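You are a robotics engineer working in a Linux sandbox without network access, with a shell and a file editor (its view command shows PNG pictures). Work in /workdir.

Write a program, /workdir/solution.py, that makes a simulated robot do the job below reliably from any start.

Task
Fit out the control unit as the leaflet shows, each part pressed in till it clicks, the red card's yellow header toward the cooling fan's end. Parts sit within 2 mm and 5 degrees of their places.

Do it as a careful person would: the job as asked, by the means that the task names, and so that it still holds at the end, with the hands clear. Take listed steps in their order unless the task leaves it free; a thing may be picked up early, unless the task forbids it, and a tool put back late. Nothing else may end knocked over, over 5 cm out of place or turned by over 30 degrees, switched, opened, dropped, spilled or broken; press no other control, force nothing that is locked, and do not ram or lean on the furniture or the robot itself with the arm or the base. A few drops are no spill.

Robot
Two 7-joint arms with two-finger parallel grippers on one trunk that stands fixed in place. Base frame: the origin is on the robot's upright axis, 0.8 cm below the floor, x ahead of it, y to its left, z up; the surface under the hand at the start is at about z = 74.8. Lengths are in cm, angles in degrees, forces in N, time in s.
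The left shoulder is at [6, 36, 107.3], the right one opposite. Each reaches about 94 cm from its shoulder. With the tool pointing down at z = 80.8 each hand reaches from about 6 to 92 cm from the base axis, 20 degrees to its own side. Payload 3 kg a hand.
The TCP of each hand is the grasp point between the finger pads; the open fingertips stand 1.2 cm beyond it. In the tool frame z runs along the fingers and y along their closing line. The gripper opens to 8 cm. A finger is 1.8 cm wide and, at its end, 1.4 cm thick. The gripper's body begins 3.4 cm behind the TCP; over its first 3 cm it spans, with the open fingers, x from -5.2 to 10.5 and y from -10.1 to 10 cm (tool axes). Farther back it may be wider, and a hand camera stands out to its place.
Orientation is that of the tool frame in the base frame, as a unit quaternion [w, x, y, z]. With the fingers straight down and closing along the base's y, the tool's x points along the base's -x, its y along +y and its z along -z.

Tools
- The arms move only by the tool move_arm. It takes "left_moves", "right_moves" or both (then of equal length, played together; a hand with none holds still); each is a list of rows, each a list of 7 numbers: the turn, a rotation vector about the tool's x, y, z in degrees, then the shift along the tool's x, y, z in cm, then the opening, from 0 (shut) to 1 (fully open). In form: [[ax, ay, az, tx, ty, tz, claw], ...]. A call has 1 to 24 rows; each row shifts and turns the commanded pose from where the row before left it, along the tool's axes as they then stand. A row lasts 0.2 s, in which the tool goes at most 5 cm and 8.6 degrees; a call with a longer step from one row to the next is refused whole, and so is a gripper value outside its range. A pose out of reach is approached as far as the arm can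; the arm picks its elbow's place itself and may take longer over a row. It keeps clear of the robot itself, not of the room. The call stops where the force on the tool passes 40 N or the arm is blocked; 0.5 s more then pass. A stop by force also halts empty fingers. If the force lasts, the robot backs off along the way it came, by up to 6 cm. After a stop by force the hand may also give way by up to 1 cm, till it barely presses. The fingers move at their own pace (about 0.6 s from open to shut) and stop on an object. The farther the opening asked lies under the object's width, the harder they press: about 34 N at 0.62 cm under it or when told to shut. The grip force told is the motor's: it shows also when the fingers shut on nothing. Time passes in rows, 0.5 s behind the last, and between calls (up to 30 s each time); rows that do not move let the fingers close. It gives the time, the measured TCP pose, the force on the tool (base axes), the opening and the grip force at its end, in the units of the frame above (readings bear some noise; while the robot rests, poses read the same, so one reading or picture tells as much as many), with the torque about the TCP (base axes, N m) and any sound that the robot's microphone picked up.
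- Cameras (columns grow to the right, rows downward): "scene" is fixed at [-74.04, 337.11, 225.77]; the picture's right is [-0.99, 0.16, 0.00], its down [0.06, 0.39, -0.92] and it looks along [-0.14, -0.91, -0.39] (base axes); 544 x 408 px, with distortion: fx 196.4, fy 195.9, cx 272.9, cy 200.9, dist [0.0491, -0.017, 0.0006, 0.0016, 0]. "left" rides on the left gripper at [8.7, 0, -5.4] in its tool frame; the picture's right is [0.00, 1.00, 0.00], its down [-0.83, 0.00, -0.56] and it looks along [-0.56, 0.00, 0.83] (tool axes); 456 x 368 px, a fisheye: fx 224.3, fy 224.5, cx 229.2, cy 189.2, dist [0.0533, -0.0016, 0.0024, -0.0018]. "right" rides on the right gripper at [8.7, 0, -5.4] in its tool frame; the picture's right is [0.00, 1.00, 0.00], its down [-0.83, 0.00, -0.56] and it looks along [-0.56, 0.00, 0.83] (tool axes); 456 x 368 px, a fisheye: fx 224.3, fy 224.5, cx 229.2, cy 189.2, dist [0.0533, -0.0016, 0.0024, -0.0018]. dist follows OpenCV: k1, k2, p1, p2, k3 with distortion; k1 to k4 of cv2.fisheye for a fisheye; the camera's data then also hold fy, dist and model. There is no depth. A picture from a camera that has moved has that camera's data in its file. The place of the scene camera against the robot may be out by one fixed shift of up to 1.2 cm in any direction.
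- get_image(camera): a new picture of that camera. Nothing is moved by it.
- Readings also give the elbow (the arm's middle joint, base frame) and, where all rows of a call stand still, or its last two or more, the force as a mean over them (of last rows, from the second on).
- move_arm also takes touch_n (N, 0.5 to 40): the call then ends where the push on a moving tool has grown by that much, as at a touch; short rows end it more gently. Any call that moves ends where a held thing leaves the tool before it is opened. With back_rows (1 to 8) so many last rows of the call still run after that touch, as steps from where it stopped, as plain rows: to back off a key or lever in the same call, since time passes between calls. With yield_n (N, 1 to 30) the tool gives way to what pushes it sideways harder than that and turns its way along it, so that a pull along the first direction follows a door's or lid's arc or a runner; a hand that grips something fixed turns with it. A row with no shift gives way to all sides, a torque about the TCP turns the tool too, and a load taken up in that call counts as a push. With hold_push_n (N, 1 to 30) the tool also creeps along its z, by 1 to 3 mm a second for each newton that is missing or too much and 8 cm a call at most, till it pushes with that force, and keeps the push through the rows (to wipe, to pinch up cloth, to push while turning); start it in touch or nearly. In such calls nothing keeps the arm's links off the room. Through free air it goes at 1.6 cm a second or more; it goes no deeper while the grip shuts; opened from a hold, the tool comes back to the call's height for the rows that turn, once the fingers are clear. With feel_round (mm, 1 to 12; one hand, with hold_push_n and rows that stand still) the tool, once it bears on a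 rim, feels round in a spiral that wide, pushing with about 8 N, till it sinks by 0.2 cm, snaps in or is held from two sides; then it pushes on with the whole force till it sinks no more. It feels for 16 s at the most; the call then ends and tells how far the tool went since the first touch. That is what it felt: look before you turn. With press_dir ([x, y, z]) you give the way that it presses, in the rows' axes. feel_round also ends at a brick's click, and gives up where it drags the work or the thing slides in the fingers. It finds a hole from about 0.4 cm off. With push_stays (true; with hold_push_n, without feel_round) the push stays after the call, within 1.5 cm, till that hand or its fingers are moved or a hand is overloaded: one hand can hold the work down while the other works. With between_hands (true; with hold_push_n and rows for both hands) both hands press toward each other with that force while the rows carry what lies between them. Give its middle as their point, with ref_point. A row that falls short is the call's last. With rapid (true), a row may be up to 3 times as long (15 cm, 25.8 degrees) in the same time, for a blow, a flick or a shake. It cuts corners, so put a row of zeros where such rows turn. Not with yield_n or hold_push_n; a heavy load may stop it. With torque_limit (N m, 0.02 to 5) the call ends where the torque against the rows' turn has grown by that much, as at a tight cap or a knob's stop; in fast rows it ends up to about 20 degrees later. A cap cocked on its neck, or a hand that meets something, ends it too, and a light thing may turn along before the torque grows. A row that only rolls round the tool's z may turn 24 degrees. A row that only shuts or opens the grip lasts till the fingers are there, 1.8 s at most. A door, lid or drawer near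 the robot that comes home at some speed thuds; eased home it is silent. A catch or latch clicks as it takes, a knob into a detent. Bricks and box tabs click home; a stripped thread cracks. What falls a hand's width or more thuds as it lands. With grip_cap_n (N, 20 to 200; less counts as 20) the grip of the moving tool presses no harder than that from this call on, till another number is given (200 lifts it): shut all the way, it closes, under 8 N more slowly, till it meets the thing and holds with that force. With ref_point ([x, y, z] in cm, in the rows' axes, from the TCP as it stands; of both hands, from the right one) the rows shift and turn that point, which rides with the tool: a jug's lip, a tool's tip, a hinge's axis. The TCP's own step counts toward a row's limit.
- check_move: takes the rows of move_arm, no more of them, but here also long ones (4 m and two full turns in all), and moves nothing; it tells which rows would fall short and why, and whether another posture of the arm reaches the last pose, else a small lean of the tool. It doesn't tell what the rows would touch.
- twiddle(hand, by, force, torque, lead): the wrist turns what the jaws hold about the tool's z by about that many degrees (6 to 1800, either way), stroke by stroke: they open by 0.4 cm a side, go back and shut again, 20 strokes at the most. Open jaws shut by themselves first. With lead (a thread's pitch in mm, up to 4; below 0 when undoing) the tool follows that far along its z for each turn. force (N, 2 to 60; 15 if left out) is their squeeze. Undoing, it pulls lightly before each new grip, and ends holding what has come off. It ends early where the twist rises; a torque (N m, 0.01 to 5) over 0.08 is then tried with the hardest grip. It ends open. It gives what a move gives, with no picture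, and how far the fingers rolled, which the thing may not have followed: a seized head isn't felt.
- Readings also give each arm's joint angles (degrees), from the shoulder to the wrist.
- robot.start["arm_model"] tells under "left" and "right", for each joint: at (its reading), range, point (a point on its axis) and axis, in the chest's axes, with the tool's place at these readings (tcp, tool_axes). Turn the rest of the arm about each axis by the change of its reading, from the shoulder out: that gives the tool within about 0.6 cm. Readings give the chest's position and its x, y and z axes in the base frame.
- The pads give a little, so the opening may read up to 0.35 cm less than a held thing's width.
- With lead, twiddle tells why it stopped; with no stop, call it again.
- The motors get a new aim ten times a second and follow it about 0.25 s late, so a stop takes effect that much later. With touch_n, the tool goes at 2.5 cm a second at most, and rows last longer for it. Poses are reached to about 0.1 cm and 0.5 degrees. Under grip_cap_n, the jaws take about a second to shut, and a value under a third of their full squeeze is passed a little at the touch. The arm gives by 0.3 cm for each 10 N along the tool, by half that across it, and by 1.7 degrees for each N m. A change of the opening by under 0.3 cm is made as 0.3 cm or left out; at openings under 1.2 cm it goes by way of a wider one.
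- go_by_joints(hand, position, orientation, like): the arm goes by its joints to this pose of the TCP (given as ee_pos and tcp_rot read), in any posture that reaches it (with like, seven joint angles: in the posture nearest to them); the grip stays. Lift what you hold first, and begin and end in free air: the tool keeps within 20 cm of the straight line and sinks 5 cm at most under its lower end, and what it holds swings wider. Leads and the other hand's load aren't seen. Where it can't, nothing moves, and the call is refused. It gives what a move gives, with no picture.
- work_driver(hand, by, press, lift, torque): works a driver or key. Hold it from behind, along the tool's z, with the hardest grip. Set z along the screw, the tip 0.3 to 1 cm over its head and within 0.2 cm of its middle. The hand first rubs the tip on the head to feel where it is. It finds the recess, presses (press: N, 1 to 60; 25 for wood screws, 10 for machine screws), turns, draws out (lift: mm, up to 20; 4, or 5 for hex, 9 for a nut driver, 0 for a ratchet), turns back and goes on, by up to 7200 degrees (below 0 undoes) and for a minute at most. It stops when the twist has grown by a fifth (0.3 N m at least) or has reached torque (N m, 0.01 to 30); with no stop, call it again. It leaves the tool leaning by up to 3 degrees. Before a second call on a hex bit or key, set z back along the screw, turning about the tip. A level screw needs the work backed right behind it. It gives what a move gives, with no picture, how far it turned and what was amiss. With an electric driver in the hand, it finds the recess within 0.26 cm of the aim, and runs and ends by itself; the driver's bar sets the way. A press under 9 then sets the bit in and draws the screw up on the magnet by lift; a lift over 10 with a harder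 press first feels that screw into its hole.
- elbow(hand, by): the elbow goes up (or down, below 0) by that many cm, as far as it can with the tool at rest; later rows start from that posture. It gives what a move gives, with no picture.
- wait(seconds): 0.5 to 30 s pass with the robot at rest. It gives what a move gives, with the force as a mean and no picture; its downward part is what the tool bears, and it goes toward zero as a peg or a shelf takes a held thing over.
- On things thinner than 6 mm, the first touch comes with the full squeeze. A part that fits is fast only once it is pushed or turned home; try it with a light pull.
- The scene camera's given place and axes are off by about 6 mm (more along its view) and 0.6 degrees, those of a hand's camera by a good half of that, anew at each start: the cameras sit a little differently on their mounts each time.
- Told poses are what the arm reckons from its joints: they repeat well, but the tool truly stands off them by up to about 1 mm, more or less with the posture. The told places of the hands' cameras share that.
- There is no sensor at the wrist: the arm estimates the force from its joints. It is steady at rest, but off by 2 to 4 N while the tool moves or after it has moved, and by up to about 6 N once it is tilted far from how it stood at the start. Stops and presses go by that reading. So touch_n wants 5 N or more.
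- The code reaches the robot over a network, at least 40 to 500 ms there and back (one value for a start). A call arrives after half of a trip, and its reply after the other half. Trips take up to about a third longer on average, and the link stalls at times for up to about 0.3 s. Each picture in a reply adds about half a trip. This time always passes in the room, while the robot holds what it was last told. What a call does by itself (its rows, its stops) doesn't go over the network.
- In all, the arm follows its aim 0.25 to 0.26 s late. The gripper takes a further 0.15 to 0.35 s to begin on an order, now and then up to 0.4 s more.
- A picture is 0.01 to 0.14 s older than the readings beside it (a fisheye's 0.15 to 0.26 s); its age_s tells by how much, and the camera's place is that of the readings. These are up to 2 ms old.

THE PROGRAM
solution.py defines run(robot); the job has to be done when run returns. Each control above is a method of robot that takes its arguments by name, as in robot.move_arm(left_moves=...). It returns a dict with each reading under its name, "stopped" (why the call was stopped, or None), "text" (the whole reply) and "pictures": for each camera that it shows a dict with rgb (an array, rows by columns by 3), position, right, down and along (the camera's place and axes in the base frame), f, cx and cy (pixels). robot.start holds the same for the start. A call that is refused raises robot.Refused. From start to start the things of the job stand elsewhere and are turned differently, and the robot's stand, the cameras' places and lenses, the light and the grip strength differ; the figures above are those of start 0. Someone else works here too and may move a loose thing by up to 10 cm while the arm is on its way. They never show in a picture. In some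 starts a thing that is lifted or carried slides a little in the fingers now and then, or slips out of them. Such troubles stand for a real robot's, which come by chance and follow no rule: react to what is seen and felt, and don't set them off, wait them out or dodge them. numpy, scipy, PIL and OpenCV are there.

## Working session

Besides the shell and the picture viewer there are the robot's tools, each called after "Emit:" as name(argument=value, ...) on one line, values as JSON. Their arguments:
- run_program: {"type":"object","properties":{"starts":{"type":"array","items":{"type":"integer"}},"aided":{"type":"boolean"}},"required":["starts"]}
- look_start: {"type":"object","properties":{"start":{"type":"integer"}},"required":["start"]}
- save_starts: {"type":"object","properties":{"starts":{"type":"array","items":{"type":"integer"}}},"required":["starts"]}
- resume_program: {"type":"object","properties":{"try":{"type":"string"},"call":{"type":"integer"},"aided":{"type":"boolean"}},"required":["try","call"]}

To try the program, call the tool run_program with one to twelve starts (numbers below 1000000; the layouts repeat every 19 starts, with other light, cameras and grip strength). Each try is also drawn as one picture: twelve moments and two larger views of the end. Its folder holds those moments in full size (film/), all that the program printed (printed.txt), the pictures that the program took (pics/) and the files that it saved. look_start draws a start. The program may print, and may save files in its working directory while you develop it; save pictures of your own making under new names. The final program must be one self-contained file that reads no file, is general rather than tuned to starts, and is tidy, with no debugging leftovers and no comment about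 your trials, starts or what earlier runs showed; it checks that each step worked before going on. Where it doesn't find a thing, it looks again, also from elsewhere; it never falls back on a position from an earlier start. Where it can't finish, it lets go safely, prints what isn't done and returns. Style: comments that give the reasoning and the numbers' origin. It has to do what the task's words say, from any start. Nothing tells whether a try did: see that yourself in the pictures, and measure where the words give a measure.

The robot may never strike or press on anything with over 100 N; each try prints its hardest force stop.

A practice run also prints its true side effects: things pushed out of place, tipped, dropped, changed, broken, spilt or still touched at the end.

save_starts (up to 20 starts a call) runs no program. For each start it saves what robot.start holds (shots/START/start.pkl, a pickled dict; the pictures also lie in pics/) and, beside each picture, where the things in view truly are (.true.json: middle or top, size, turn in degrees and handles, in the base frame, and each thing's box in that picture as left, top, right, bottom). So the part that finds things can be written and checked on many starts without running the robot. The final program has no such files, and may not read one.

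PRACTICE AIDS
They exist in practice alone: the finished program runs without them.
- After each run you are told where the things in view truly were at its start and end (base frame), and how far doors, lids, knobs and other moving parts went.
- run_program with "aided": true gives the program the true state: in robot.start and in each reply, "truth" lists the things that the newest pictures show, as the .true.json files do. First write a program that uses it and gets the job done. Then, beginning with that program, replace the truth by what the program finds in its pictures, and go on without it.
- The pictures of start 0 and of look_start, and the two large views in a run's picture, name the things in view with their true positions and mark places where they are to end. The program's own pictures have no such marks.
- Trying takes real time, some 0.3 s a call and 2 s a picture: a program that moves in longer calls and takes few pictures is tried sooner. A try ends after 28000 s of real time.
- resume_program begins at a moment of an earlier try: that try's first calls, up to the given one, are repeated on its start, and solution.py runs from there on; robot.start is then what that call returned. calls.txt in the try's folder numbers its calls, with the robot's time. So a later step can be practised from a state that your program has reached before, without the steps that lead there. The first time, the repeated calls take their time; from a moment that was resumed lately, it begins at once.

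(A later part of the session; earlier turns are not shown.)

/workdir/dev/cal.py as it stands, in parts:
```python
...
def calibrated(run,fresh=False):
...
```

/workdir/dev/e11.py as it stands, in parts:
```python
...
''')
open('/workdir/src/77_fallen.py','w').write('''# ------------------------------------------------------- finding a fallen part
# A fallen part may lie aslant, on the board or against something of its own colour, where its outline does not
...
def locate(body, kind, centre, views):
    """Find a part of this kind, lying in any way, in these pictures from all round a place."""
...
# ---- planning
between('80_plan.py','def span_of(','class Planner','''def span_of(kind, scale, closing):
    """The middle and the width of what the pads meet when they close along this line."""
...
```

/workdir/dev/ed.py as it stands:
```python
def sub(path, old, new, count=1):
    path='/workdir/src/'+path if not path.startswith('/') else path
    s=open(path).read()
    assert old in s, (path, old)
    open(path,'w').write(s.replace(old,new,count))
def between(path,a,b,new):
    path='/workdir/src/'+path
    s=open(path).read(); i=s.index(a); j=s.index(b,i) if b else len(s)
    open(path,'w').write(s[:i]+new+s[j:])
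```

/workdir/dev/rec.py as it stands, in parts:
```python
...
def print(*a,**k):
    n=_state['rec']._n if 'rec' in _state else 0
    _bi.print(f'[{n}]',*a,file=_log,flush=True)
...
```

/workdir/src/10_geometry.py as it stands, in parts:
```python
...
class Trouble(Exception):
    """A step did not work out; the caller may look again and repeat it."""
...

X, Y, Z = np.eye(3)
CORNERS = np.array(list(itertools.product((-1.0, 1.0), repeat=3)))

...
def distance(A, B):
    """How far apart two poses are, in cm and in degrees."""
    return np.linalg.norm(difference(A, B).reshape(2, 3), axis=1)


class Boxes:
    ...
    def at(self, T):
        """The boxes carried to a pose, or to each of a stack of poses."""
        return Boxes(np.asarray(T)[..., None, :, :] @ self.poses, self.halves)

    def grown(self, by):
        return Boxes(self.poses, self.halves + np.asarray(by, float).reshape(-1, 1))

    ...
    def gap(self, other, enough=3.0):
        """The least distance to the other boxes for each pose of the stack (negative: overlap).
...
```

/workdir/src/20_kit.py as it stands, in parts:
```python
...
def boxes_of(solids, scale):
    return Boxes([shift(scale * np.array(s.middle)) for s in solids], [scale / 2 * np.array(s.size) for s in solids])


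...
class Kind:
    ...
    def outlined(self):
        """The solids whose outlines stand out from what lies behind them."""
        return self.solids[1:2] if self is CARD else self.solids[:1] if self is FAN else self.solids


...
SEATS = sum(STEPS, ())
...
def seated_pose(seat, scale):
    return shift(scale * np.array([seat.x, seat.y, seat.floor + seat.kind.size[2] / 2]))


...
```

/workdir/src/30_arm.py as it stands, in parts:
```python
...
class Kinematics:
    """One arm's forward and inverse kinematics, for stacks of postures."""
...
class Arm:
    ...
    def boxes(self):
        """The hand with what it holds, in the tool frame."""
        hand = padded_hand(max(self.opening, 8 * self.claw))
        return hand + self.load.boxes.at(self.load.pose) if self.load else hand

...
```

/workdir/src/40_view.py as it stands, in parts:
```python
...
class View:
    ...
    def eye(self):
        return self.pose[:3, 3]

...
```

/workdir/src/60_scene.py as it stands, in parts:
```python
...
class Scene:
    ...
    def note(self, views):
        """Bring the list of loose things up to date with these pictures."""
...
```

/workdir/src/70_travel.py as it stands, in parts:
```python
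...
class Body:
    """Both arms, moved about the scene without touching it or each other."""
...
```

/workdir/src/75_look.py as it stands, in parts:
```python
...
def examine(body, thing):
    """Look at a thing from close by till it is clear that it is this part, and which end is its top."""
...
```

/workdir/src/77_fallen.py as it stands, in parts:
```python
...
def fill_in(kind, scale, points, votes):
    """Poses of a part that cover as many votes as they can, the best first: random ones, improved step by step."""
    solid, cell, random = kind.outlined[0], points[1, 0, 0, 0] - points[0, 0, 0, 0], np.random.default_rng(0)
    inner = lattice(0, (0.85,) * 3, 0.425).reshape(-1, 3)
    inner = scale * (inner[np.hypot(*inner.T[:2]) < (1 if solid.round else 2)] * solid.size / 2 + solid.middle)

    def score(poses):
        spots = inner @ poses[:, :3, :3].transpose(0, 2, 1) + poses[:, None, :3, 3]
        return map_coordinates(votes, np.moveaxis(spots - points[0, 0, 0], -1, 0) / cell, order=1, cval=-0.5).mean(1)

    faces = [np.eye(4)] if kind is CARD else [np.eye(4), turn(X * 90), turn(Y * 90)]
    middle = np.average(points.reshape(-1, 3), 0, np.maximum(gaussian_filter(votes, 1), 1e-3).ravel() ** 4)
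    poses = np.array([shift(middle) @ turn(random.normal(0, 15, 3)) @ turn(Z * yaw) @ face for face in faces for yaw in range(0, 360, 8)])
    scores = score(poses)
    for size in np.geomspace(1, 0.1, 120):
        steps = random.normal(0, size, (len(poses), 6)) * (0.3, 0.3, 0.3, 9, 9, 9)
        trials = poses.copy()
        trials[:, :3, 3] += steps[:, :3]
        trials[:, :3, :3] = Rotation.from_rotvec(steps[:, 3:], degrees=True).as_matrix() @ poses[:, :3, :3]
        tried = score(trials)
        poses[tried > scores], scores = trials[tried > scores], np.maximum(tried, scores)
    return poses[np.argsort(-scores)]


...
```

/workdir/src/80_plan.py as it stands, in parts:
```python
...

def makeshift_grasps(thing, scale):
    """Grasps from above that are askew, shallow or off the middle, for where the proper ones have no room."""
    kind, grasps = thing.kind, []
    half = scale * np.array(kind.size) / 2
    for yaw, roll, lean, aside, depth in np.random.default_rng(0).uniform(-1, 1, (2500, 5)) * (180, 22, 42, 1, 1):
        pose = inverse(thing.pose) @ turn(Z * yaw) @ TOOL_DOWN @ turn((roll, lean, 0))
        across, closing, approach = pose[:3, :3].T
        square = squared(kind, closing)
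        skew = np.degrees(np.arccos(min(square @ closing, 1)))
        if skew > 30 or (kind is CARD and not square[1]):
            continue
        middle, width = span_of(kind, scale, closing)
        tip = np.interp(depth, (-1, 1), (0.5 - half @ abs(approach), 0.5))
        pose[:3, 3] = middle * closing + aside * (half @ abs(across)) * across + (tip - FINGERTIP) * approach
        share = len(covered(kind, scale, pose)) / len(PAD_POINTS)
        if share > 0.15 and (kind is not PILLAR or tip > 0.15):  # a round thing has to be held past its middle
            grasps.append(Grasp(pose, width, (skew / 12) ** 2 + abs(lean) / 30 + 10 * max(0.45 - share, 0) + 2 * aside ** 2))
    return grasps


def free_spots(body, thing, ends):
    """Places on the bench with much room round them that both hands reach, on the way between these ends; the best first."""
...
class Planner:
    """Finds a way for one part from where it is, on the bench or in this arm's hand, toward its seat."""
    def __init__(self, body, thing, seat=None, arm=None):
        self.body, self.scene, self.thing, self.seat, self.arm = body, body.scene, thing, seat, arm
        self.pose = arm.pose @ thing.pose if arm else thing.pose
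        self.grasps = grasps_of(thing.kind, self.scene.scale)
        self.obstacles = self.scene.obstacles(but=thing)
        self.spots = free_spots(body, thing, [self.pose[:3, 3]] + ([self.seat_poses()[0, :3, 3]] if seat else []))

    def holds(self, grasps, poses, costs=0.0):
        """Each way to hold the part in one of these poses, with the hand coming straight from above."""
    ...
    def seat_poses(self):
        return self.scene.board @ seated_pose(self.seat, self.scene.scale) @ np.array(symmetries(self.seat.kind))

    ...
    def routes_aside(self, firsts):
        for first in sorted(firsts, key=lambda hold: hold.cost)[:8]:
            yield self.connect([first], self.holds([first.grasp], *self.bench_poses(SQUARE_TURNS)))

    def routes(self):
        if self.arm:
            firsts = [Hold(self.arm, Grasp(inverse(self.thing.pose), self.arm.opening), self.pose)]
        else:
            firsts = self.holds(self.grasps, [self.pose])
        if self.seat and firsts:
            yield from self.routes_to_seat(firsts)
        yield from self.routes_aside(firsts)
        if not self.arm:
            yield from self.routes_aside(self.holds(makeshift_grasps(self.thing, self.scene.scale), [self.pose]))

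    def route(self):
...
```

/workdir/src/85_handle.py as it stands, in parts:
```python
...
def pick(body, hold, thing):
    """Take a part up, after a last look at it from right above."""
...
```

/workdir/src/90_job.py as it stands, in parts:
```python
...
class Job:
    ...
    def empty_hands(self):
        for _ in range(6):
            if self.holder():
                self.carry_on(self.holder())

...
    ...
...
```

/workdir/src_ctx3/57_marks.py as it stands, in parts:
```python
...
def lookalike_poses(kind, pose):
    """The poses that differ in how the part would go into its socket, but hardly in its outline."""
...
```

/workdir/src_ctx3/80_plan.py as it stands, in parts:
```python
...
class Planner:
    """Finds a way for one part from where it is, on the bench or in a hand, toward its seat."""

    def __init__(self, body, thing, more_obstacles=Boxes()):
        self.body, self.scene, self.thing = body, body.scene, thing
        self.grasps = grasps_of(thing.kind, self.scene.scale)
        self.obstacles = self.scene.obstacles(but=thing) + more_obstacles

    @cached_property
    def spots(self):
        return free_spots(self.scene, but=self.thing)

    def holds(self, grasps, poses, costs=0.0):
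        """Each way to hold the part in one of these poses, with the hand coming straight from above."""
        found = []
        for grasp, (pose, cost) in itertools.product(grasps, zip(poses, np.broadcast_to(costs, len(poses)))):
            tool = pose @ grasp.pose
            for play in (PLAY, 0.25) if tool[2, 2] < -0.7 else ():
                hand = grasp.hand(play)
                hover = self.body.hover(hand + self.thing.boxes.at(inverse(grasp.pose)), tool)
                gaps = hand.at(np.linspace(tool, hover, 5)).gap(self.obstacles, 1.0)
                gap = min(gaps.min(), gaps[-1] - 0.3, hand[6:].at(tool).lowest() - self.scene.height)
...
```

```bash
    reach = max(hold.arm.load.kind.outlined[0].size) / 2 + 1.5
''','''    view = arm.look()
    if fit_load(scene, view):
        return
    reach = max(arm.load.kind.outlined[0].size) / 2 + 1.5
''')
sub('85_handle.py','''    arm.move(raised(hold.tool, 0.8), step=0.5, touch_n=TOUCH) and arm.move(raised(hold.tool, -0.6), step=0.12, touch_n=5)
''','''    if arm.move(raised(hold.tool, 1.2), step=0.5, touch_n=TOUCH):
        arm.move(raised(hold.tool, -0.6), step=0.12, touch_n=5)
''')
sub('85_handle.py','''    return arm.link.clicks > clicks and abs(height()) < 0.45
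''','''    return arm.link.clicks > clicks
''')
between('85_handle.py','''        pose, agreed = fit_load(scene, view, arm.load.pose)''','        home = sight_board','''        if fit_load(scene, view):
            return
''')
sub('85_handle.py','''    """Line the part up with its seat by sight and press it in."""''','''    """Line the part up with its seat by sight and press it in, unless it has slid so that the plan is void."""''')

open('/workdir/src/90_job.py','w').write('''# -------------------------------------------------------------------- the job

class Job:
    """Takes each part to its seat, one step at a time, and starts afresh from any step that goes wrong."""

    def __init__(self, robot):
        self.scene = Scene()
        self.body = Body(robot, self.scene)
        self.surveys = self.searches = 0
        self.tried = []    # where the present part was looked at
        self.fell = None   # where it last slipped

    def holder(self):
        """The arm that has a part in its fingers, if any."""
        for arm in self.body.arms:
            arm.check_load()
        return next((arm for arm in self.body.arms if arm.load), None)

    def tries(self, thing):
        return sum(np.linalg.norm(thing.pose[:2, 3] - spot) < 2 for spot in self.tried)

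    def find(self, kind):
        """A part of this kind, examined, or None. Of several, those not tried yet come first, then the likeliest."""
        def doubt(thing):
            at_edge = self.scene.inset([thing.pose[:3, 3]])[0] < 1.5  # it may be a bit of the floor
            return thing.misfits[kind] + at_edge + self.tries(thing)

        for _ in range(4):
            candidates = [thing for thing in self.scene.things if thing.kind is kind and self.tries(thing) < 3]
            if not candidates:
                break
            likeliest = min(candidates, key=doubt)
            self.tried.append(likeliest.pose[:2, 3])
            thing = examine(self.body, likeliest)
            if thing:
                return thing
        return None

    def carry_on(self, arm, seat=None):
        """Bring the part in this hand a step nearer to its seat or, without one, to a free spot on the bench."""
        route = Planner(self.body, arm.load, seat, arm).route()
        if not route:
            raise Trouble(f"there is nowhere to put the {arm.load.kind.name}")
        print("   route", route.first.arm.side, route.last.arm.side, route.to_seat, round(route.cost, 1), self.body.link.reply["time"])  # DEV
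        if route.meeting is not None:
            hand_over(self.body, route)
        elif route.to_seat:
            insert(self.body, route.last, seat)
        else:
            put_down(self.body, route.last)
            self.tried = []

    def empty_hands(self):
        for _ in range(6):
            if self.holder():
                self.carry_on(self.holder())

    def take_up(self, thing, seat=None):
        """Pick a part up for its seat or else move it to a free spot; if it is hemmed in, move a neighbour instead."""
        route = Planner(self.body, thing, seat).route()
        if route:
            pick(self.body, route.first, thing)
            if not route.to_seat and route.meeting is None:
                self.empty_hands()
            return
        neighbours = [t for t in self.scene.things if t.kind and t is not thing and distance(t.pose, thing.pose)[0] < 7]
        nearest = neighbours and examine(self.body, min(neighbours, key=lambda t: distance(t.pose, thing.pose)[0]))
        route = nearest and Planner(self.body, nearest).route()
        if not route:
            raise Trouble(f"no hand can get at the {thing.kind.name}")
        pick(self.body, route.first, nearest)
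        self.empty_hands()

    def retrieve(self, kind):
        """Look for a part that has just fallen. Unless it lies in the open, bring it there."""
        centre = np.r_[self.fell[:2], self.scene.height + 2]
        known = [thing.pose for thing in self.scene.things if thing.kind is kind]
        views = look_round(self.body, kind, centre, 4, far=True)
        self.scene.note(views)
        if not any(t.kind is kind and all(distance(t.pose, pose)[0] > 1.5 for pose in known) for t in self.scene.things):
            self.take_up(locate(self.body, kind, centre, views))

    def search(self, kind):
        """Look for a part that cannot be had in the usual way, each time round another likely place."""
        scene = self.scene
        places = [self.fell] if self.fell is not None else []
        places += [t.pose[:3, 3] for t in scene.things if t.kind in (kind, None) and kind in t.misfits]
        places += list(place(scene.board, [(-10, 0, 0), (10, 0, 0)]))
        centre = np.r_[places[self.searches % len(places)][:2], scene.height + 2]
        self.searches += 1
        views = look_round(self.body, kind, centre, 4, far=True)
        scene.things = [thing for thing in scene.things if thing.kind is not kind]
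        self.take_up(locate(self.body, kind, centre, views))

    def take_stock(self):
        """Put down what is held and look the whole bench over, each time from other places."""
        self.empty_hands()
        self.surveys += 1
        survey(self.body, (-4, 0, 4)[self.surveys % 3])

    def advance(self, seat):
        """Take steps toward filling this seat till it is filled or something goes wrong."""
        surveys = self.surveys
        for _ in range(12):
            if seat in self.scene.fitted:
                return
            if self.holder():
                self.carry_on(self.holder(), seat)
            elif thing := self.find(seat.kind):
                self.take_up(thing, seat)
            elif surveys == self.surveys:
                self.take_stock()
            else:
                self.search(seat.kind)

    def fill(self, seat):
        """Get a part into this seat; tells whether that was done."""
        self.tried, self.fell, self.searches = [], None, 0
        recover = None if self.scene.calibrated else self.take_stock
        for _ in range(10):
            try:
                if recover:
                    recover()
                self.advance(seat)
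            except Slip as slip:
                print(f"Looking for it: {slip}.")
                self.fell, recover = slip.point, partial(self.retrieve, slip.kind)
            except Trouble as trouble:
                print(f"Looking again: {trouble}.")
                recover = self.take_stock
            if seat in self.scene.fitted:
                return True
        return False

    def finish(self):
        """Let go safely and take the hands away."""
        for step in (self.empty_hands, *(partial(self.body.park, arm) for arm in self.body.arms)):
            try:
                step()
            except Trouble as trouble:
                print(f"At the end: {trouble}.")


def run(robot):
    job = Job(robot)
    for seat in SEATS:
        if not job.fill(seat):
            print("FAILED", seat.kind.name); job.finish(); continue  # DEV
            break
        print(f"The {seat.kind.name} is in.")
    job.finish()
    missing = [seat.kind.name for seat in SEATS if seat not in job.scene.fitted]
    print("Not fitted: " + ", ".join(missing) if missing else "All parts are fitted.")


''')
sub('10_geometry.py','''        self.point = point
''','''        self.kind, self.point = kind, point
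''')
E
python3 dev/e11.py && cat > dev/rec.py <<'E'
# DEV: record all calls
import pickle as _pk, time as _tm, builtins as _bi, traceback as _tb
_log=open('log.txt','w'); _state={'shown':0}
def print(*a,**k):
    n=_state['rec']._n if 'rec' in _state else 0
    _bi.print(f'[{n}]',*a,file=_log,flush=True)
    if str(a[0]).startswith(('FAILED','Not fitted','All parts','cpu','CRASH')): _bi.print(f'[{n}]',*a)
class _Rec:
    def __init__(s,r):
        s._r=r; s.start=r.start; s.Refused=r.Refused; s._k=0; s._f=open('rec.pkl','wb'); s._n=0; _state['rec']=s; s._put(('start',{},r.start))
    def _put(s,x):
        if s._f.tell()>35e6: s._f.close(); s._k+=1; s._f=open(f'rec{s._k}.pkl','wb')
        _pk.dump(x,s._f); s._f.flush()
    def __getattr__(s,n):
        def f(**k):
            s._n+=1
            try: out=getattr(s._r,n)(**k)
            except s._r.Refused as e:
                s._put((n,k,str(e))); print('REFUSED',n,str(e)[:200]); raise
            keep=out
            if n=='get_image' and 'job' in _state:
                j=_state['job']; sc=j.scene; a=[a for a in j.body.arms if a.side==k['camera']][0]
                pics={c:dict(p,rgb=cv2.imencode('.png',np.asarray(p['rgb'],np.uint8))[1].tobytes()) for c,p in out['pictures'].items()}
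                keep=dict(out,pictures=pics,dev=dict(mount=np.array(a.mount),palette=a.palette,board=sc.board,scale=sc.scale,fitted=[SEATS.index(x) for x in sc.fitted],
                    load=a.load and (KINDS.index(a.load.kind),a.load.pose),things=[(t.kind and KINDS.index(t.kind),t.pose,t.boxes.halves) for t in sc.things],
                    outline=sc.outline,clutter=(sc.clutter.poses,sc.clutter.halves)))
            s._put((n,k,keep))
            if out.get('heard') and out['heard']!='snap': print('HEARD',out['heard'])
            if out.get('stopped') and not k.get('touch_n') and not k.get('hold_push_n'): print('STOP',out['stopped'][:90])
            return out
        return f
_init=Job.__init__
def _hook(self,robot):
    _init(self,robot); _state['job']=self
Job.__init__=_hook
_run=run
def run(robot):
    t=_tm.process_time()
    try: _run(_Rec(robot))
    except Exception: print('CRASH',_tb.format_exc()[-900:])
    print('cpu',round(_tm.process_time()-t),'time',_state['job'].body.link.reply['time'])
E
cat > dev/drop.py <<'E'
# DEV: let parts go on purpose over and round the board, to practise getting them back
_dropped=set(); _insert=insert
def insert(body,hold,seat):
    sc,arm=body.scene,hold.arm
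    rng=np.random.default_rng(int(abs(sc.scale)*1e6)%100000+SEATS.index(seat))
    if seat not in _dropped and rng.random()<DROP:
        _dropped.add(seat)
        for _ in range(20):
            goal=body.hover(arm.boxes(),shift(*rng.normal(0,3.5,2),0)@hold.tool)
            if np.isfinite(arm.kinematics.solve(goal[None])[1][0]): break
        trace=arm.trace
        def opening(poses,step=4.8,**o):
            rows=[row for a,b in zip([arm.aim,*poses],poses) for row in arm.rows(a,b,step)]
            if len(rows)<5: return trace(poses,step,**o)
            del arm.trace
            arm.claw=min((arm.opening+1.5)/8,1)
            for row in rows[-int(rng.integers(2,6)):]: row[6]=arm.claw
            for i in range(0,len(rows),24): arm.link.call('move_arm',**{arm.side+'_moves':rows[i:i+24]})
            arm.aim=arm.pose; lost,arm.load=arm.load,None
            print('DROP',lost.kind.name,np.round(arm.pose[:3,3],1))
            raise Slip(lost.kind,place(arm.pose,lost.pose[:3,3]))
        arm.trace=opening
        try: body.travel(arm,goal)
        finally: arm.__dict__.pop('trace',None)
    _insert(body,hold,seat)
E
cat > dev/build.sh <<'E'
#!/bin/bash
cd /workdir
if [ "$1" = final ]; then cat src/*.py | grep -v '# DEV' | sed -e :a -e '/^\n*$/{$d;N;ba' -e '}' > solution.py
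elif [ "$1" = drop ]; then (cat src/*.py; echo "DROP=$2"; cat dev/drop.py dev/rec.py) > solution.py
else cat src/*.py dev/rec.py > solution.py; fi
python3 -m pyflakes solution.py 2>/dev/null; python3 -c "import ast;ast.parse(open('/workdir/solution.py').read())"; wc -l solution.py
E
python3 - <<'E'
exec(open('/workdir/dev/ed.py').read())
sub('/workdir/dev/off.py','''    f=open(f'/workdir/runs/{run}/rec.pkl','rb')
    while True:
        try: yield pickle.load(f)
        except (EOFError,pickle.UnpicklingError): return
''','''    for k in ['']+list(range(1,99)):
        if not os.path.exists(f'/workdir/runs/{run}/rec{k}.pkl'): return
        f=open(f'/workdir/runs/{run}/rec{k}.pkl','rb')
        while True:
            try: x=pickle.load(f)
            except (EOFError,pickle.UnpicklingError): break
            yield x
_View_init=View.__init__
def _vi(self,picture,arm):
    if isinstance(picture['rgb'],bytes): picture=dict(picture,rgb=cv2.imdecode(np.frombuffer(picture['rgb'],np.uint8),1))
    _View_init(self,picture,arm)
View.__init__=_vi
''')
sub('/workdir/dev/pics.py','''            if d['load']:''','''            if d.get('outline') is not None:
                sc.outline=d['outline']; sc.clutter=Boxes(*d['clutter']); sc.hazard=np.ones(GRID.shape[:2])
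                sc.top=cv2.fillConvexPoly(np.zeros(GRID.shape[:2],np.uint8),np.int32((sc.outline-GRID[0,0])/CELL)[...,::-1].copy(),1)
            if d['load']:''')
E
python3 --version; dev/build.sh; cat > dev/t24.py <<'E'
exec(open('/workdir/dev/cal.py').read())
for run in (sys.argv[1:] or RUNS):
    sc,arms,views,truth=calibrated(run); sc.note(views[:8])
    link=arms['left'].link; body=Body(link.robot,sc); body.link=link; body.arms=(arms['left'],arms['right'])
    tr=[t for t in truth if short(t)]
    print(run,sc.board[:2,3]); T=time.time(); M=[]
    for seat in SEATS:
        t0=time.time()
        c=[t for t in sc.things if t.kind is seat.kind]
        if not c: print('  none',seat.kind.name); continue
        t=min(c,key=lambda t:t.misfits[t.kind])
        m=min(tr,key=lambda q:np.linalg.norm(np.array(q['centre'][:2])-t.pose[:2,3]))
        real=np.linalg.norm(np.array(m['centre'][:2])-t.pose[:2,3])<1.5
        if real and t.kind is not CARD:
            t.pose=max(lookalike_poses(t.kind,t.pose),key=lambda p:p[:3,2]@true_top(m))
        r=Planner(body,t,seat).route()
        if not r or not r.to_seat:
            print('  ',seat.kind.name,'NOWAY' if not r else ('bench',round(r.first.cost,1),r.meeting is not None),real,'at',t.pose[:2,3],'board',place(inverse(sc.board),t.pose[:3,3])[:2]/sc.scale,'%.1fs'%(time.time()-t0))
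        elif r.meeting is not None: M.append(tuple(r.meeting[:2,3].astype(int).tolist()))
        sc.things.remove(t); sc.fitted.append(seat)
    print('   meet',sorted(set(M)),'%.0fs'%(time.time()-T))
E
python3 dev/t24.py
```

```text
Python 3.13.15
2063 solution.py
010_start1 [74.83 -6.07]
   meet [(48, -15), (48, -12), (51, 12), (54, -9), (54, 12), (57, 0)] 10s
011_start0 [64.09  9.85]
   4-way terminal block ('bench', np.float64(0.0), True) True at [73.92 46.5 ] board [35.12 -3.36] 1.3s
   meet [(45, -15), (45, 9), (45, 12), (45, 15), (48, 12)] 10s
011_start2 [51.41 10.93]
   board pillar ('bench', np.float64(2.0), False) True at [36.08  7.33] board [-5.14 15.55] 2.5s
   meet [(36, 15), (36, 21), (36, 24), (45, -18), (45, -12), (51, -12)] 17s
011_start3 [61.74 11.76]
   meet [(45, -24), (45, 6), (45, 15), (45, 18), (45, 21), (48, -12), (48, -9)] 11s
011_start4 [71.2  11.89]
   blue relay ('bench', np.float64(3.5), True) True at [65.57 30.63] board [-18.13  -1.49] 1.5s
   encoder module ('bench', np.float64(4.9), True) True at [ 91.22 -14.82] board [28.16 13.05] 1.5s
   board pillar NOWAY True at [82.27 -5.45] board [17.91  6.71] 1.0s
   2-way terminal block ('bench', np.float64(2.0), False) True at [58.58 31.39] board [-20.18  -7.71] 1.5s
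   meet [(51, 12), (54, 0)] 13s
011_start7 [56.06 -1.76]
   board pillar ('bench', np.float64(2.0), False) True at [45.67 15.4 ] board [-15.91 -12.2 ] 2.7s
   meet [(39, -3), (39, 0), (39, 3), (39, 15), (45, 27), (45, 30), (54, -24), (57, 21)] 13s
011_start8 [53.69 17.97]
   meet [(39, -3), (39, 0), (42, -21), (42, -18), (42, -15)] 16s
011_start10 [68.51 14.15]
   orange relay ('bench', np.float64(0.6), True) True at [63.1  60.53] board [-48.41  -5.04] 1.4s
   blue relay ('bench', np.float64(0.0), True) True at [76.1  32.92] board [-19.47   8.15] 1.4s
   orange relay ('bench', np.float64(1.2), True) True at [87.29 31.7 ] board [-18.06  19.8 ] 1.3s
   yellow fuse ('bench', np.float64(6.9), False) True at [82.88  9.22] board [ 5.31 14.91] 1.5s
   meet [(48, 9), (51, -24), (51, 0), (51, 6), (51, 9), (51, 12), (54, 6)] 13s
011_start11 [59.57 -2.59]
   meet [(39, -18), (39, 0), (42, -9), (42, 18), (45, -15), (45, -12), (51, 18)] 15s
```

```bash
cd /workdir && cat > dev/e12.py <<'E'
exec(open('/workdir/dev/ed.py').read())
sub('80_plan.py','''        self.spots = free_spots(body, thing, [self.pose[:3, 3]] + ([self.seat_poses()[0, :3, 3]] if seat else []))

''','''
    @cached_property
    def spots(self):
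        return free_spots(self.body, self.thing, [self.pose[:3, 3]] + ([self.seat_poses()[0, :3, 3]] if self.seat else []))

''')
between('90_job.py','    def take_up(','    def retrieve(','''    def take_up(self, thing, seat=None):
        """Pick a part up for its seat or else move it to a free spot; tells whether a hand could get at it."""
        route = thing and Planner(self.body, thing, seat).route()
        if route:
            pick(self.body, route.first, thing)
            if not route.to_seat and route.meeting is None:
                self.empty_hands()
        return bool(route)

    def fetch(self, thing, seat=None):
        """Take a part up or, if it is hemmed in, move a neighbour of it away."""
        if not self.take_up(thing, seat):
            near = {t: distance(t.pose, thing.pose)[0] for t in self.scene.things if t.kind and t is not thing}
            if not any(self.take_up(examine(self.body, t)) for t in sorted(near, key=near.get) if near[t] < 8):
                raise Trouble(f"no hand can get at the {thing.kind.name}")

    def hemmed_in_by(self, seat):
        """The parts that lie so near the board that no hand could take them properly once this seat is filled."""
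        scene = self.scene
        # The margin covers the error of a place that was only seen from afar.
        added = boxes_of(seat.kind.solids, scene.scale).at(scene.board @ seated_pose(seat, scene.scale)).grown(0.4)
        wanted = [s.kind for s in SEATS if s not in scene.fitted and s != seat]

        def hemmed_in(thing):
            now, later = Planner(self.body, thing), Planner(self.body, thing)
            later.obstacles += added
            return any(not later.holds(later.grasps, [pose]) and now.holds(now.grasps, [pose])
                       for pose in lookalike_poses(thing.kind, thing.pose))

        return [t for t in scene.things if t.kind in wanted and t.boxes.at(t.pose).gap(added, 12) < 12 and hemmed_in(t)]

''')
sub('90_job.py','self.take_up(locate(self.body, kind, centre, views))','self.fetch(locate(self.body, kind, centre, views))',2)
sub('90_job.py','''                self.take_up(thing, seat)
            elif surveys''','''                self.fetch(thing, seat)
            elif surveys''')
sub('90_job.py','''        for _ in range(10):
            try:
                if recover:
                    recover()
''','''        for attempt in range(10):
            try:
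                if recover:
                    recover()
                for thing in self.hemmed_in_by(seat) if attempt < 4 else ():
                    self.take_up(examine(self.body, thing))
''')
E
python3 dev/e12.py; cat > dev/t32.py <<'E'
exec(open('/workdir/dev/cal.py').read())
sc,arms,views,truth=calibrated('011_start4'); sc.note(views[:8])
link=arms['left'].link; body=Body(link.robot,sc); body.link=link; body.arms=(arms['left'],arms['right'])
t=min(sc.things,key=lambda t:np.linalg.norm(t.pose[:2,3]-(82.27,-5.45))); print(t.pose[:3,2],sc.board[:3,0])
for n in (0,4,5):
    sc.fitted=list(SEATS[:n]); P=Planner(body,t); G=makeshift_grasps(t,sc.scale)
    a=len(P.holds(P.grasps,[t.pose])); b=len(P.holds(G,[t.pose]))
    s=Kinematics.solve; Kinematics.solve=lambda self,p:(None,np.zeros(len(p))); c=P.holds(G,[t.pose]); Kinematics.solve=s
    print(n,len(G),a,b,len(c)//2)
print([(o.kind.name if o.kind else None,np.round(o.pose[:2,3]-t.pose[:2,3],1).tolist()) for o in sc.things if o is not t and distance(o.pose,t.pose)[0]<10], 'clutter',round(float(t.boxes.at(t.pose).gap(sc.clutter,20)),1))
E
python3 dev/t32.py; dev/build.sh drop 0.6
```

```text
[-0.81 -0.59  0.  ] [ 0.21 -0.98  0.  ]
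0 549 0 5 23
4 549 0 5 23
5 549 0 1 14
[] clutter 18.4
2109 solution.py
```

```bash
cd /workdir && cat > dev/e13.py <<'E'
exec(open('/workdir/dev/ed.py').read())
between('90_job.py','    def hemmed_in_by(','    def retrieve(','''    def clear_round(self, seat):
        """Move the parts away that lie so near the board that no hand could take them properly once this seat is filled."""
        scene = self.scene
        # The margin covers the error of a place that was only seen from afar.
        added = boxes_of(seat.kind.solids, scene.scale).at(scene.board @ seated_pose(seat, scene.scale)).grown(0.4)
        wanted = [s.kind for s in SEATS if s not in scene.fitted and s != seat]

        def hemmed_in(thing):
            planner = Planner(self.body, thing)
            planner.obstacles += added
            poses = [thing.pose] if thing.views else lookalike_poses(thing.kind, thing.pose)
            return not all(planner.holds(planner.grasps, [pose]) for pose in poses)

        for thing in [t for t in scene.things if t.kind in wanted and t.boxes.at(t.pose).gap(added, 12) < 12 and hemmed_in(t)]:
            thing = examine(self.body, thing)
            if thing and hemmed_in(thing):
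                self.take_up(thing)

''')
sub('90_job.py','''                for thing in self.hemmed_in_by(seat) if attempt < 4 else ():
                    self.take_up(examine(self.body, thing))
''','''                if attempt < 4:  # after that, the part that is due matters more
                    self.clear_round(seat)
''')
sub('80_plan.py','def makeshift_grasps(thing, scale):','def makeshift_grasps(thing, scale, count):')
sub('80_plan.py','np.random.default_rng(0).uniform(-1, 1, (2500, 5))','RANDOM.uniform(-1, 1, (count, 5))')
sub('80_plan.py','''        if not self.arm:
            yield from self.routes_aside(self.holds(makeshift_grasps(self.thing, self.scene.scale), [self.pose]))
''','''        for count in () if self.arm else (4000, 16000):
            yield from self.routes_aside(self.holds(makeshift_grasps(self.thing, self.scene.scale, count), [self.pose]))
''')
sub('10_geometry.py','''X, Y, Z = np.eye(3)
''','''RANDOM = np.random.default_rng(0)
X, Y, Z = np.eye(3)
''')
sub('77_fallen.py','solid, cell, random = kind.outlined[0], points[1, 0, 0, 0] - points[0, 0, 0, 0], np.random.default_rng(0)','solid, cell = kind.outlined[0], points[1, 0, 0, 0] - points[0, 0, 0, 0]')
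sub('77_fallen.py','random.normal','RANDOM.normal',2)
E
python3 dev/e13.py; dev/build.sh drop 0.6
```

```text
2113 solution.py
```

Emit:
run_program(starts=[4,7,13,16], aided=true)

```text
start 4: the program ran to its end; ended at 2088 s after 850 calls; force stops 0; side effects: cu pillar1 on the floor; cu pillar3 on the floor; picture: runs/014_start4/film.png
truly, at the start (base frame, cm): control chassis middle [71.2, 11.9, 76.9], turned -78.0 degrees; plug-in relay middle [61.8, 43.3, 75.8], turned -113.0 degrees; plug-in relay middle [65.5, 30.7, 75.8], turned 180.0 degrees; plug-in relay middle [53.4, 37.3, 75.8], turned 147.0 degrees; cartridge fuse middle [44.6, 23.6, 75.3], turned 148.0 degrees; cartridge fuse middle [62.7, 51.8, 75.3], turned -64.0 degrees; cartridge fuse middle [53.8, 58.1, 75.3], turned -130.0 degrees; three-way terminal block middle [75.0, 39.5, 75.5], turned 155.0 degrees; five-way terminal block middle [50.0, 30.2, 75.5], turned 44.0 degrees; two-way terminal block middle [58.5, 31.4, 75.5], turned -56.0 degrees; four-way terminal block middle [46.8, 42.9, 75.5], turned 160.0 degrees; encoder module middle [91.0, -14.7, 75.5], turned 16.0 degrees; cooling fan middle [51.4, -10.6, 75.5], turned 158.0 degrees; board pillar middle [52.9, 11.6, 75.3], turned -43.0 degrees; board pillar middle [57.0, -26.9, 75.3], turned 93.0 degrees; board pillar middle [67.9, -22.5, 75.3], turned -141.0 degrees
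truly, at the end (base frame, cm): control chassis middle [71.2, 11.9, 76.9], turned -78.0 degrees; plug-in relay middle [77.0, 16.4, 78.6], turned 102.0 degrees; plug-in relay middle [76.0, 21.2, 78.6], turned -78.0 degrees; plug-in relay middle [75.0, 25.9, 78.6], turned 101.0 degrees; cartridge fuse middle [68.4, 25.0, 78.0], turned 102.0 degrees; cartridge fuse middle [69.2, 21.4, 78.0], turned 102.0 degrees; cartridge fuse middle [70.0, 17.7, 78.0], turned -78.0 degrees; three-way terminal block middle [75.0, 39.5, 75.5], turned 155.0 degrees; five-way terminal block middle [49.6, 30.0, 75.5], turned 41.0 degrees; two-way terminal block middle [58.8, 31.4, 75.5], turned -56.0 degrees; encoder module middle [78.2, 11.2, 78.8], turned -78.0 degrees; cooling fan middle [79.7, 2.7, 79.4], turned -78.0 degrees; board pillar middle [73.0, 11.2, 78.1], turned -168.0 degrees; board pillar middle [56.7, 14.1, 75.4], turned -65.0 degrees; logic card middle [68.0, -10.2, 77.0], turned -169.0 degrees
[813] FAILED board pillar
[816] FAILED board pillar
[818] FAILED board pillar
[820] FAILED logic card
[822] FAILED 3-way terminal block
[824] FAILED 5-way terminal block
[836] FAILED 2-way terminal block
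[846] FAILED 4-way terminal block
[850] Not fitted: board pillar, board pillar, board pillar, logic card, 3-way terminal block, 5-way terminal block, 2-way terminal block, 4-way terminal block
[850] cpu 114 time 2087.5

start 7: the program ran to its end; ended at 4026 s after 1824 calls; force stops 0; side effects: none; picture: runs/014_start7/film.png
truly, at the start (base frame, cm): control chassis middle [56.1, -1.8, 75.2], turned -96.0 degrees; plug-in relay middle [53.8, 26.1, 74.2], turned -174.0 degrees; plug-in relay middle [50.8, 42.0, 74.2], turned -39.0 degrees; plug-in relay middle [55.6, 32.5, 74.2], turned 29.0 degrees; cartridge fuse middle [73.6, 20.2, 73.7], turned -118.0 degrees; cartridge fuse middle [72.1, 43.8, 73.7], turned 5.0 degrees; cartridge fuse middle [41.5, 27.0, 73.7], turned 75.0 degrees; three-way terminal block middle [62.8, 38.6, 73.9], turned -153.0 degrees; five-way terminal block middle [39.7, -11.2, 73.9], turned 35.0 degrees; two-way terminal block middle [65.0, 21.0, 73.9], turned 15.0 degrees; four-way terminal block middle [32.7, -9.0, 73.9], turned -96.0 degrees; encoder module middle [64.5, -31.7, 73.9], turned 63.0 degrees; cooling fan middle [71.6, -24.8, 73.9], turned -102.0 degrees; board pillar middle [45.7, 15.7, 73.8], turned 95.0 degrees; board pillar middle [47.9, 20.5, 73.8], turned 170.0 degrees; board pillar middle [53.6, -38.3, 73.8], turned 148.0 degrees
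truly, at the end (base frame, cm): control chassis middle [56.0, -1.8, 75.2], turned -97.0 degrees; plug-in relay middle [62.5, 0.5, 76.7], turned -96.0 degrees; plug-in relay middle [63.0, 4.9, 76.8], turned 83.0 degrees; plug-in relay middle [63.5, 9.5, 76.8], turned -96.0 degrees; cartridge fuse middle [57.4, 10.7, 76.2], turned 84.0 degrees; cartridge fuse middle [57.0, 7.2, 76.3], turned -97.0 degrees; cartridge fuse middle [56.6, 3.7, 76.3], turned -97.0 degrees; three-way terminal block middle [50.5, 10.0, 76.2], turned 83.0 degrees; five-way terminal block middle [49.7, 3.0, 76.2], turned 83.0 degrees; two-way terminal block middle [48.8, -4.0, 76.2], turned 83.0 degrees; four-way terminal block middle [48.0, -10.9, 76.2], turned 83.0 degrees; encoder module middle [61.9, -4.6, 77.0], turned -96.0 degrees; cooling fan middle [60.8, -12.4, 77.6], turned 173.0 degrees; board pillar middle [54.0, -2.6, 76.3], turned 99.0 degrees; board pillar middle [52.9, -11.5, 76.3], turned 30.0 degrees; board pillar middle [54.7, -10.6, 75.4], turned -96.0 degrees
[1161] FAILED board pillar
[1824] Not fitted: board pillar
[1824] cpu 383 time 4026.3

start 13: the program ran to its end; ended at 3713 s after 1779 calls; force stops 0; side effects: cu fuse1 on the floor; picture: runs/014_start13/film.png
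truly, at the start (base frame, cm): control chassis middle [54.7, 12.8, 76.5], turned -78.0 degrees; plug-in relay middle [40.2, 34.0, 75.5], turned -112.0 degrees; plug-in relay middle [37.6, 26.9, 75.5], turned -16.0 degrees; plug-in relay middle [69.0, 21.8, 75.5], turned 170.0 degrees; cartridge fuse middle [52.8, 43.7, 75.0], turned -43.0 degrees; cartridge fuse middle [53.6, 32.4, 75.0], turned -161.0 degrees; cartridge fuse middle [31.0, 20.7, 75.0], turned -58.0 degrees; three-way terminal block middle [64.9, 33.8, 75.1], turned -113.0 degrees; five-way terminal block middle [41.6, -1.4, 75.1], turned 19.0 degrees; two-way terminal block middle [42.7, 9.7, 75.1], turned -47.0 degrees; four-way terminal block middle [57.6, 37.0, 75.1], turned 81.0 degrees; encoder module middle [54.3, -6.4, 75.1], turned -118.0 degrees; cooling fan middle [62.3, -23.8, 75.2], turned 142.0 degrees; board pillar middle [49.1, -13.3, 75.0], turned -54.0 degrees; board pillar middle [32.0, 15.5, 75.0], turned 152.0 degrees; board pillar middle [34.7, 6.3, 75.0], turned -11.0 degrees
truly, at the end (base frame, cm): control chassis middle [54.7, 12.8, 76.5], turned -78.0 degrees; plug-in relay middle [58.3, 26.3, 78.2], turned -78.0 degrees; plug-in relay middle [59.3, 21.8, 78.2], turned -77.0 degrees; plug-in relay middle [60.3, 17.2, 78.1], turned 103.0 degrees; cartridge fuse middle [52.7, 21.9, 77.6], turned 104.0 degrees; cartridge fuse middle [42.3, -9.1, 75.7], turned -179.0 degrees; three-way terminal block middle [45.3, 22.4, 77.5], turned 103.0 degrees; five-way terminal block middle [46.9, 15.3, 77.5], turned 103.0 degrees; two-way terminal block middle [48.4, 8.2, 77.5], turned -78.0 degrees; four-way terminal block middle [50.0, 1.1, 77.5], turned -78.0 degrees; encoder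 module middle [61.4, 12.1, 78.3], turned -78.0 degrees; cooling fan middle [63.0, 3.9, 79.0], turned 103.0 degrees; board pillar middle [53.0, 11.3, 77.7], turned 162.0 degrees; board pillar middle [55.0, 2.2, 77.7], turned 60.0 degrees; board pillar middle [58.4, 2.9, 77.7], turned -167.0 degrees; board pillar middle [56.4, 12.1, 77.7], turned 163.0 degrees
[655] FAILED yellow fuse
[966] FAILED blue fuse
[1779] Not fitted: yellow fuse, blue fuse
[1779] cpu 271 time 3712.8

start 16: the program ran to its end; ended at 2205 s after 950 calls; force stops 0; side effects: none; picture: runs/014_start16/film.png
truly, at the start (base frame, cm): control chassis middle [52.4, -9.9, 75.4], turned -94.0 degrees; plug-in relay middle [39.3, -17.0, 74.4], turned 11.0 degrees; plug-in relay middle [46.2, 24.6, 74.4], turned 142.0 degrees; plug-in relay middle [60.7, 13.2, 74.4], turned -135.0 degrees; cartridge fuse middle [64.6, 7.9, 74.0], turned 38.0 degrees; cartridge fuse middle [62.4, 27.2, 74.0], turned 126.0 degrees; cartridge fuse middle [47.5, 19.1, 74.0], turned 17.0 degrees; three-way terminal block middle [31.2, 8.2, 74.1], turned -126.0 degrees; five-way terminal block middle [50.0, 31.8, 74.1], turned -124.0 degrees; two-way terminal block middle [68.9, 1.4, 74.1], turned 96.0 degrees; four-way terminal block middle [53.3, 15.7, 74.1], turned -64.0 degrees; encoder module middle [54.1, -42.5, 74.1], turned 161.0 degrees; cooling fan middle [34.2, -24.3, 74.2], turned 71.0 degrees; board pillar middle [60.1, -31.8, 74.0], turned -113.0 degrees; board pillar middle [68.2, -6.8, 74.0], turned -143.0 degrees; board pillar middle [37.5, -5.6, 74.0], turned -81.0 degrees
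truly, at the end (base frame, cm): control chassis middle [52.3, -9.9, 75.4], turned -94.0 degrees; plug-in relay middle [58.4, -7.4, 76.9], turned 87.0 degrees; plug-in relay middle [58.7, -3.1, 76.9], turned 86.0 degrees; plug-in relay middle [58.9, 1.3, 76.9], turned -92.0 degrees; cartridge fuse middle [53.0, 2.2, 76.4], turned -94.0 degrees; cartridge fuse middle [30.5, -0.2, 74.0], turned -6.0 degrees; cartridge fuse middle [52.6, -4.5, 76.4], turned 87.0 degrees; three-way terminal block middle [46.4, 1.1, 76.3], turned 86.0 degrees; five-way terminal block middle [45.9, -5.6, 76.3], turned 87.0 degrees; two-way terminal block middle [45.5, -12.4, 76.3], turned -93.0 degrees; four-way terminal block middle [45.1, -19.1, 76.3], turned 86.0 degrees; encoder module middle [58.1, -12.2, 77.1], turned -93.0 degrees; cooling fan middle [57.4, -19.9, 77.7], turned 86.0 degrees; board pillar middle [47.8, -17.4, 75.6], turned -21.0 degrees; board pillar middle [49.8, -19.4, 76.5], turned -180.0 degrees; board pillar middle [53.1, -19.6, 76.5], turned 175.0 degrees
[494] FAILED red fuse
[613] FAILED board pillar
[950] Not fitted: red fuse, board pillar
[950] cpu 147 time 2205.3
```

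```bash
cd /workdir; cat > dev/lg.sh <<'E'
#!/bin/bash
# lg.sh run [from to] : condensed log
grep -vE "\]    (examine|route|board|touch|press|swing|pick [a-z]+ (0\.[6-9]|1)|load [a-z]+ (0\.[5-9]|1))" /workdir/runs/$1/log.txt | awk -v a=${2:-0} -v b=${3:-99999} '{n=substr($1,2)+0} n>=a&&n<=b' | sed -e 's/Looking for it: the .* slipped out of the fingers./SLIP/; s/Looking again: //; s/terminal block/blk/; s/board pillar/pillar/; s/  */ /g' | cut -c1-110 | tr '\n' '|'; echo
E
chmod +x dev/lg.sh; dev/lg.sh 014_start16; echo; dev/lg.sh 014_start4 0 818
```

```text
[65] DROP orange relay [62.4 -9.6 84.8]|[65] SLIP|[87] load left 0.47 0.47 [-0.04 -0.01 -0.04] [ 0. -0. -0.]|[124] The orange relay is in.|[157] The blue relay is in.|[188] The orange relay is in.|[220] The encoder module is in.|[232] DROP cooling fan [ 58.2 -21.8 83.3]|[232] SLIP|[242] locate cooling fan [ 42.6 -27.4 73.6] 0.75|[253] located [ 43.02 -27.24 74.38] [ 0.13 -0.04 0.99] 0.84|[284] load left 0.23 0.74 [ 0.04 -0. 0.61] [ 0. -4.2 -0. ]|[292] The cooling fan is in.|[318] DROP yellow fuse [54.6 0.7 83.7]|[318] SLIP|[353] STOP stopped in row 7 (right hand): the held thing left the tool; the commanded pose is now the|[354] SLIP|[373] the hand touched something on its way down to the yellow fuse.|[438] The yellow fuse is in.|[456] HEARD thud|[456] DROP red fuse [55.5 5.2 84. ]|[456] SLIP|[470] locate red fuse [39.9 11.9 73.6] 0.75|[487] located [39.76 11.84 74.01] [-1. 0. 0.01] 0.98|[494] there is nowhere to put the red fuse.|[494] there is nowhere to put the red fuse.|[494] there is nowhere to put the red fuse.|[494] there is nowhere to put the red fuse.|[494] there is nowhere to put the red fuse.|[494] there is nowhere to put the red fuse.|[494] there is nowhere to put the red fuse.|[494] there is nowhere to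 put the red fuse.|[494] there is nowhere to put the red fuse.|[494] FAILED red fuse|[494] At the end: there is nowhere to put the red fuse.|[505] DROP red fuse [43.7 -5.9 84. ]|[505] SLIP|[545] The blue fuse is in.|[566] DROP pillar [ 56. -16.8 83.7]|[566] SLIP|[576] locate pillar [ 50.8 -18.4 75.6] 0.95|[586] located [ 50.99 -18.22 75.58] [-0.88 0.48 -0.01] 0.89|[613] the right hand cannot reach there.|[613] there is nowhere to put the pillar.|[613] there is nowhere to put the pillar.|[613] there is nowhere to put the pillar.|[613] there is nowhere to put the pillar.|[613] there is nowhere to put the pillar.|[613] there is nowhere to put the pillar.|[613] there is nowhere to put the pillar.|[613] there is nowhere to put the pillar.|[613] FAILED pillar|[613] At the end: there is nowhere to put the pillar.|[616] REFUSED go_by_joints it found no way there; nothing moved|[635] DROP pillar [ 50.2 -19.4 83.6]|[635] SLIP|[673] The pillar is in.|[699] The pillar is in.|[721] DROP pillar [ 49. -24.5 83.6]|[721] SLIP|[763] The pillar is in.|[782] The logic card is in.|[809] The 3-way blk is in.|[827] DROP 5-way blk [36.8 -5.5 83.5]|[827] SLIP|[849] HEARD thud|[849] STOP stopped in row 6 (left hand): the held thing left the tool; the commanded pose is now the |[850] SLIP|[887] The 5-way blk is in.|[919] The 2-way blk is in.|[947] The 4-way blk is in.|[950] Not fitted: red fuse, pillar|[950] cpu 147 time 2205.3|

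[64] DROP orange relay [71.8 22.3 86.7]|[64] SLIP|[76] locate orange relay [67.1 42.1 77.6] 0.35|[86] located [65.15 44.41 75.77] [-1. -0. -0.03] 0.93|[129] The orange relay is in.|[174] The blue relay is in.|[194] DROP orange relay [70.8 20.4 87. ]|[194] SLIP|[207] locate orange relay [64.6 25.7 77.2] 1.0|[217] located [63.87 26.06 77.85] [-0. 1. -0.] 0.98|[262] The orange relay is in.|[300] DROP encoder module [75.7 8.7 86.5]|[300] SLIP|[309] locate encoder module [71.6 12.3 77.6] 1.0|[320] located [72.13 12.4 77.66] [-0.97 -0. -0.23] 0.87|[365] The encoder module is in.|[379] DROP cooling fan [83. 5. 84.6]|[379] SLIP|[389] locate cooling fan [73.2 5.9 77.6] 1.0|[401] located [73.07 6. 77.17] [ 0.03 -0.01 -1. ] 0.74|[403] pick left 0.59 [ 0.02 -0.03 0. 0.04 -0.01 -1.26] 2.3|[436] The cooling fan is in.|[460] DROP yellow fuse [69.1 28.6 85.3]|[460] SLIP|[517] The yellow fuse is in.|[539] DROP red fuse [67.4 16.4 85.5]|[539] SLIP|[540] HEARD thud, thud|[551] locate red fuse [77.4 14.9 79.2] -0.03|[551] no red fuse is in sight.|[598] The red fuse is in.|[621] DROP blue fuse [72.5 14.4 85.2]|[621] SLIP|[635] locate blue fuse [70.6 14.8 77.6] 1.0|[645] located [70.59 15.11 77.57] [-0.94 -0.29 -0.17] 0.86|[684] The blue fuse is in.|[712] DROP pillar [65.5 9. 85. ]|[712] SLIP|[751] The pillar is in.|[777] DROP pillar [69.7 -1.9 85.2]|[777] SLIP|[787] locate pillar [61.8 -4.3 75.2] 0.98|[805] located [62.59 -4.08 75.35] [0.2 0.98 0.02] 0.87|[813] there is nowhere to put the pillar.|[813] there is nowhere to put the pillar.|[813] there is nowhere to put the pillar.|[813] there is nowhere to put the pillar.|[813] there is nowhere to put the pillar.|[813] there is nowhere to put the pillar.|[813] there is nowhere to put the pillar.|[813] there is nowhere to put the pillar.|[813]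 there is nowhere to put the pillar.|[813] FAILED pillar|[813] At the end: there is nowhere to put the pillar.|[816] there is nowhere to put the pillar.|[816] there is nowhere to put the pillar.|[816] there is nowhere to put the pillar.|[816] there is nowhere to put the pillar.|[816] there is nowhere to put the pillar.|[816] there is nowhere to put the pillar.|[816] there is nowhere to put the pillar.|[816] there is nowhere to put the pillar.|[816] there is nowhere to put the pillar.|[816] there is nowhere to put the pillar.|[816] FAILED pillar|[816] At the end: there is nowhere to put the pillar.|[818] there is nowhere to put the pillar.|[818] there is nowhere to put the pillar.|[818] there is nowhere to put the pillar.|[818] there is nowhere to put the pillar.|[818] there is nowhere to put the pillar.|[818] there is nowhere to put the pillar.|[818] there is nowhere to put the pillar.|[818] there is nowhere to put the pillar.|[818] there is nowhere to put the pillar.|[818] there is nowhere to put the pillar.|[818] FAILED pillar|[818] At the end: there is nowhere to put the pillar.|
```

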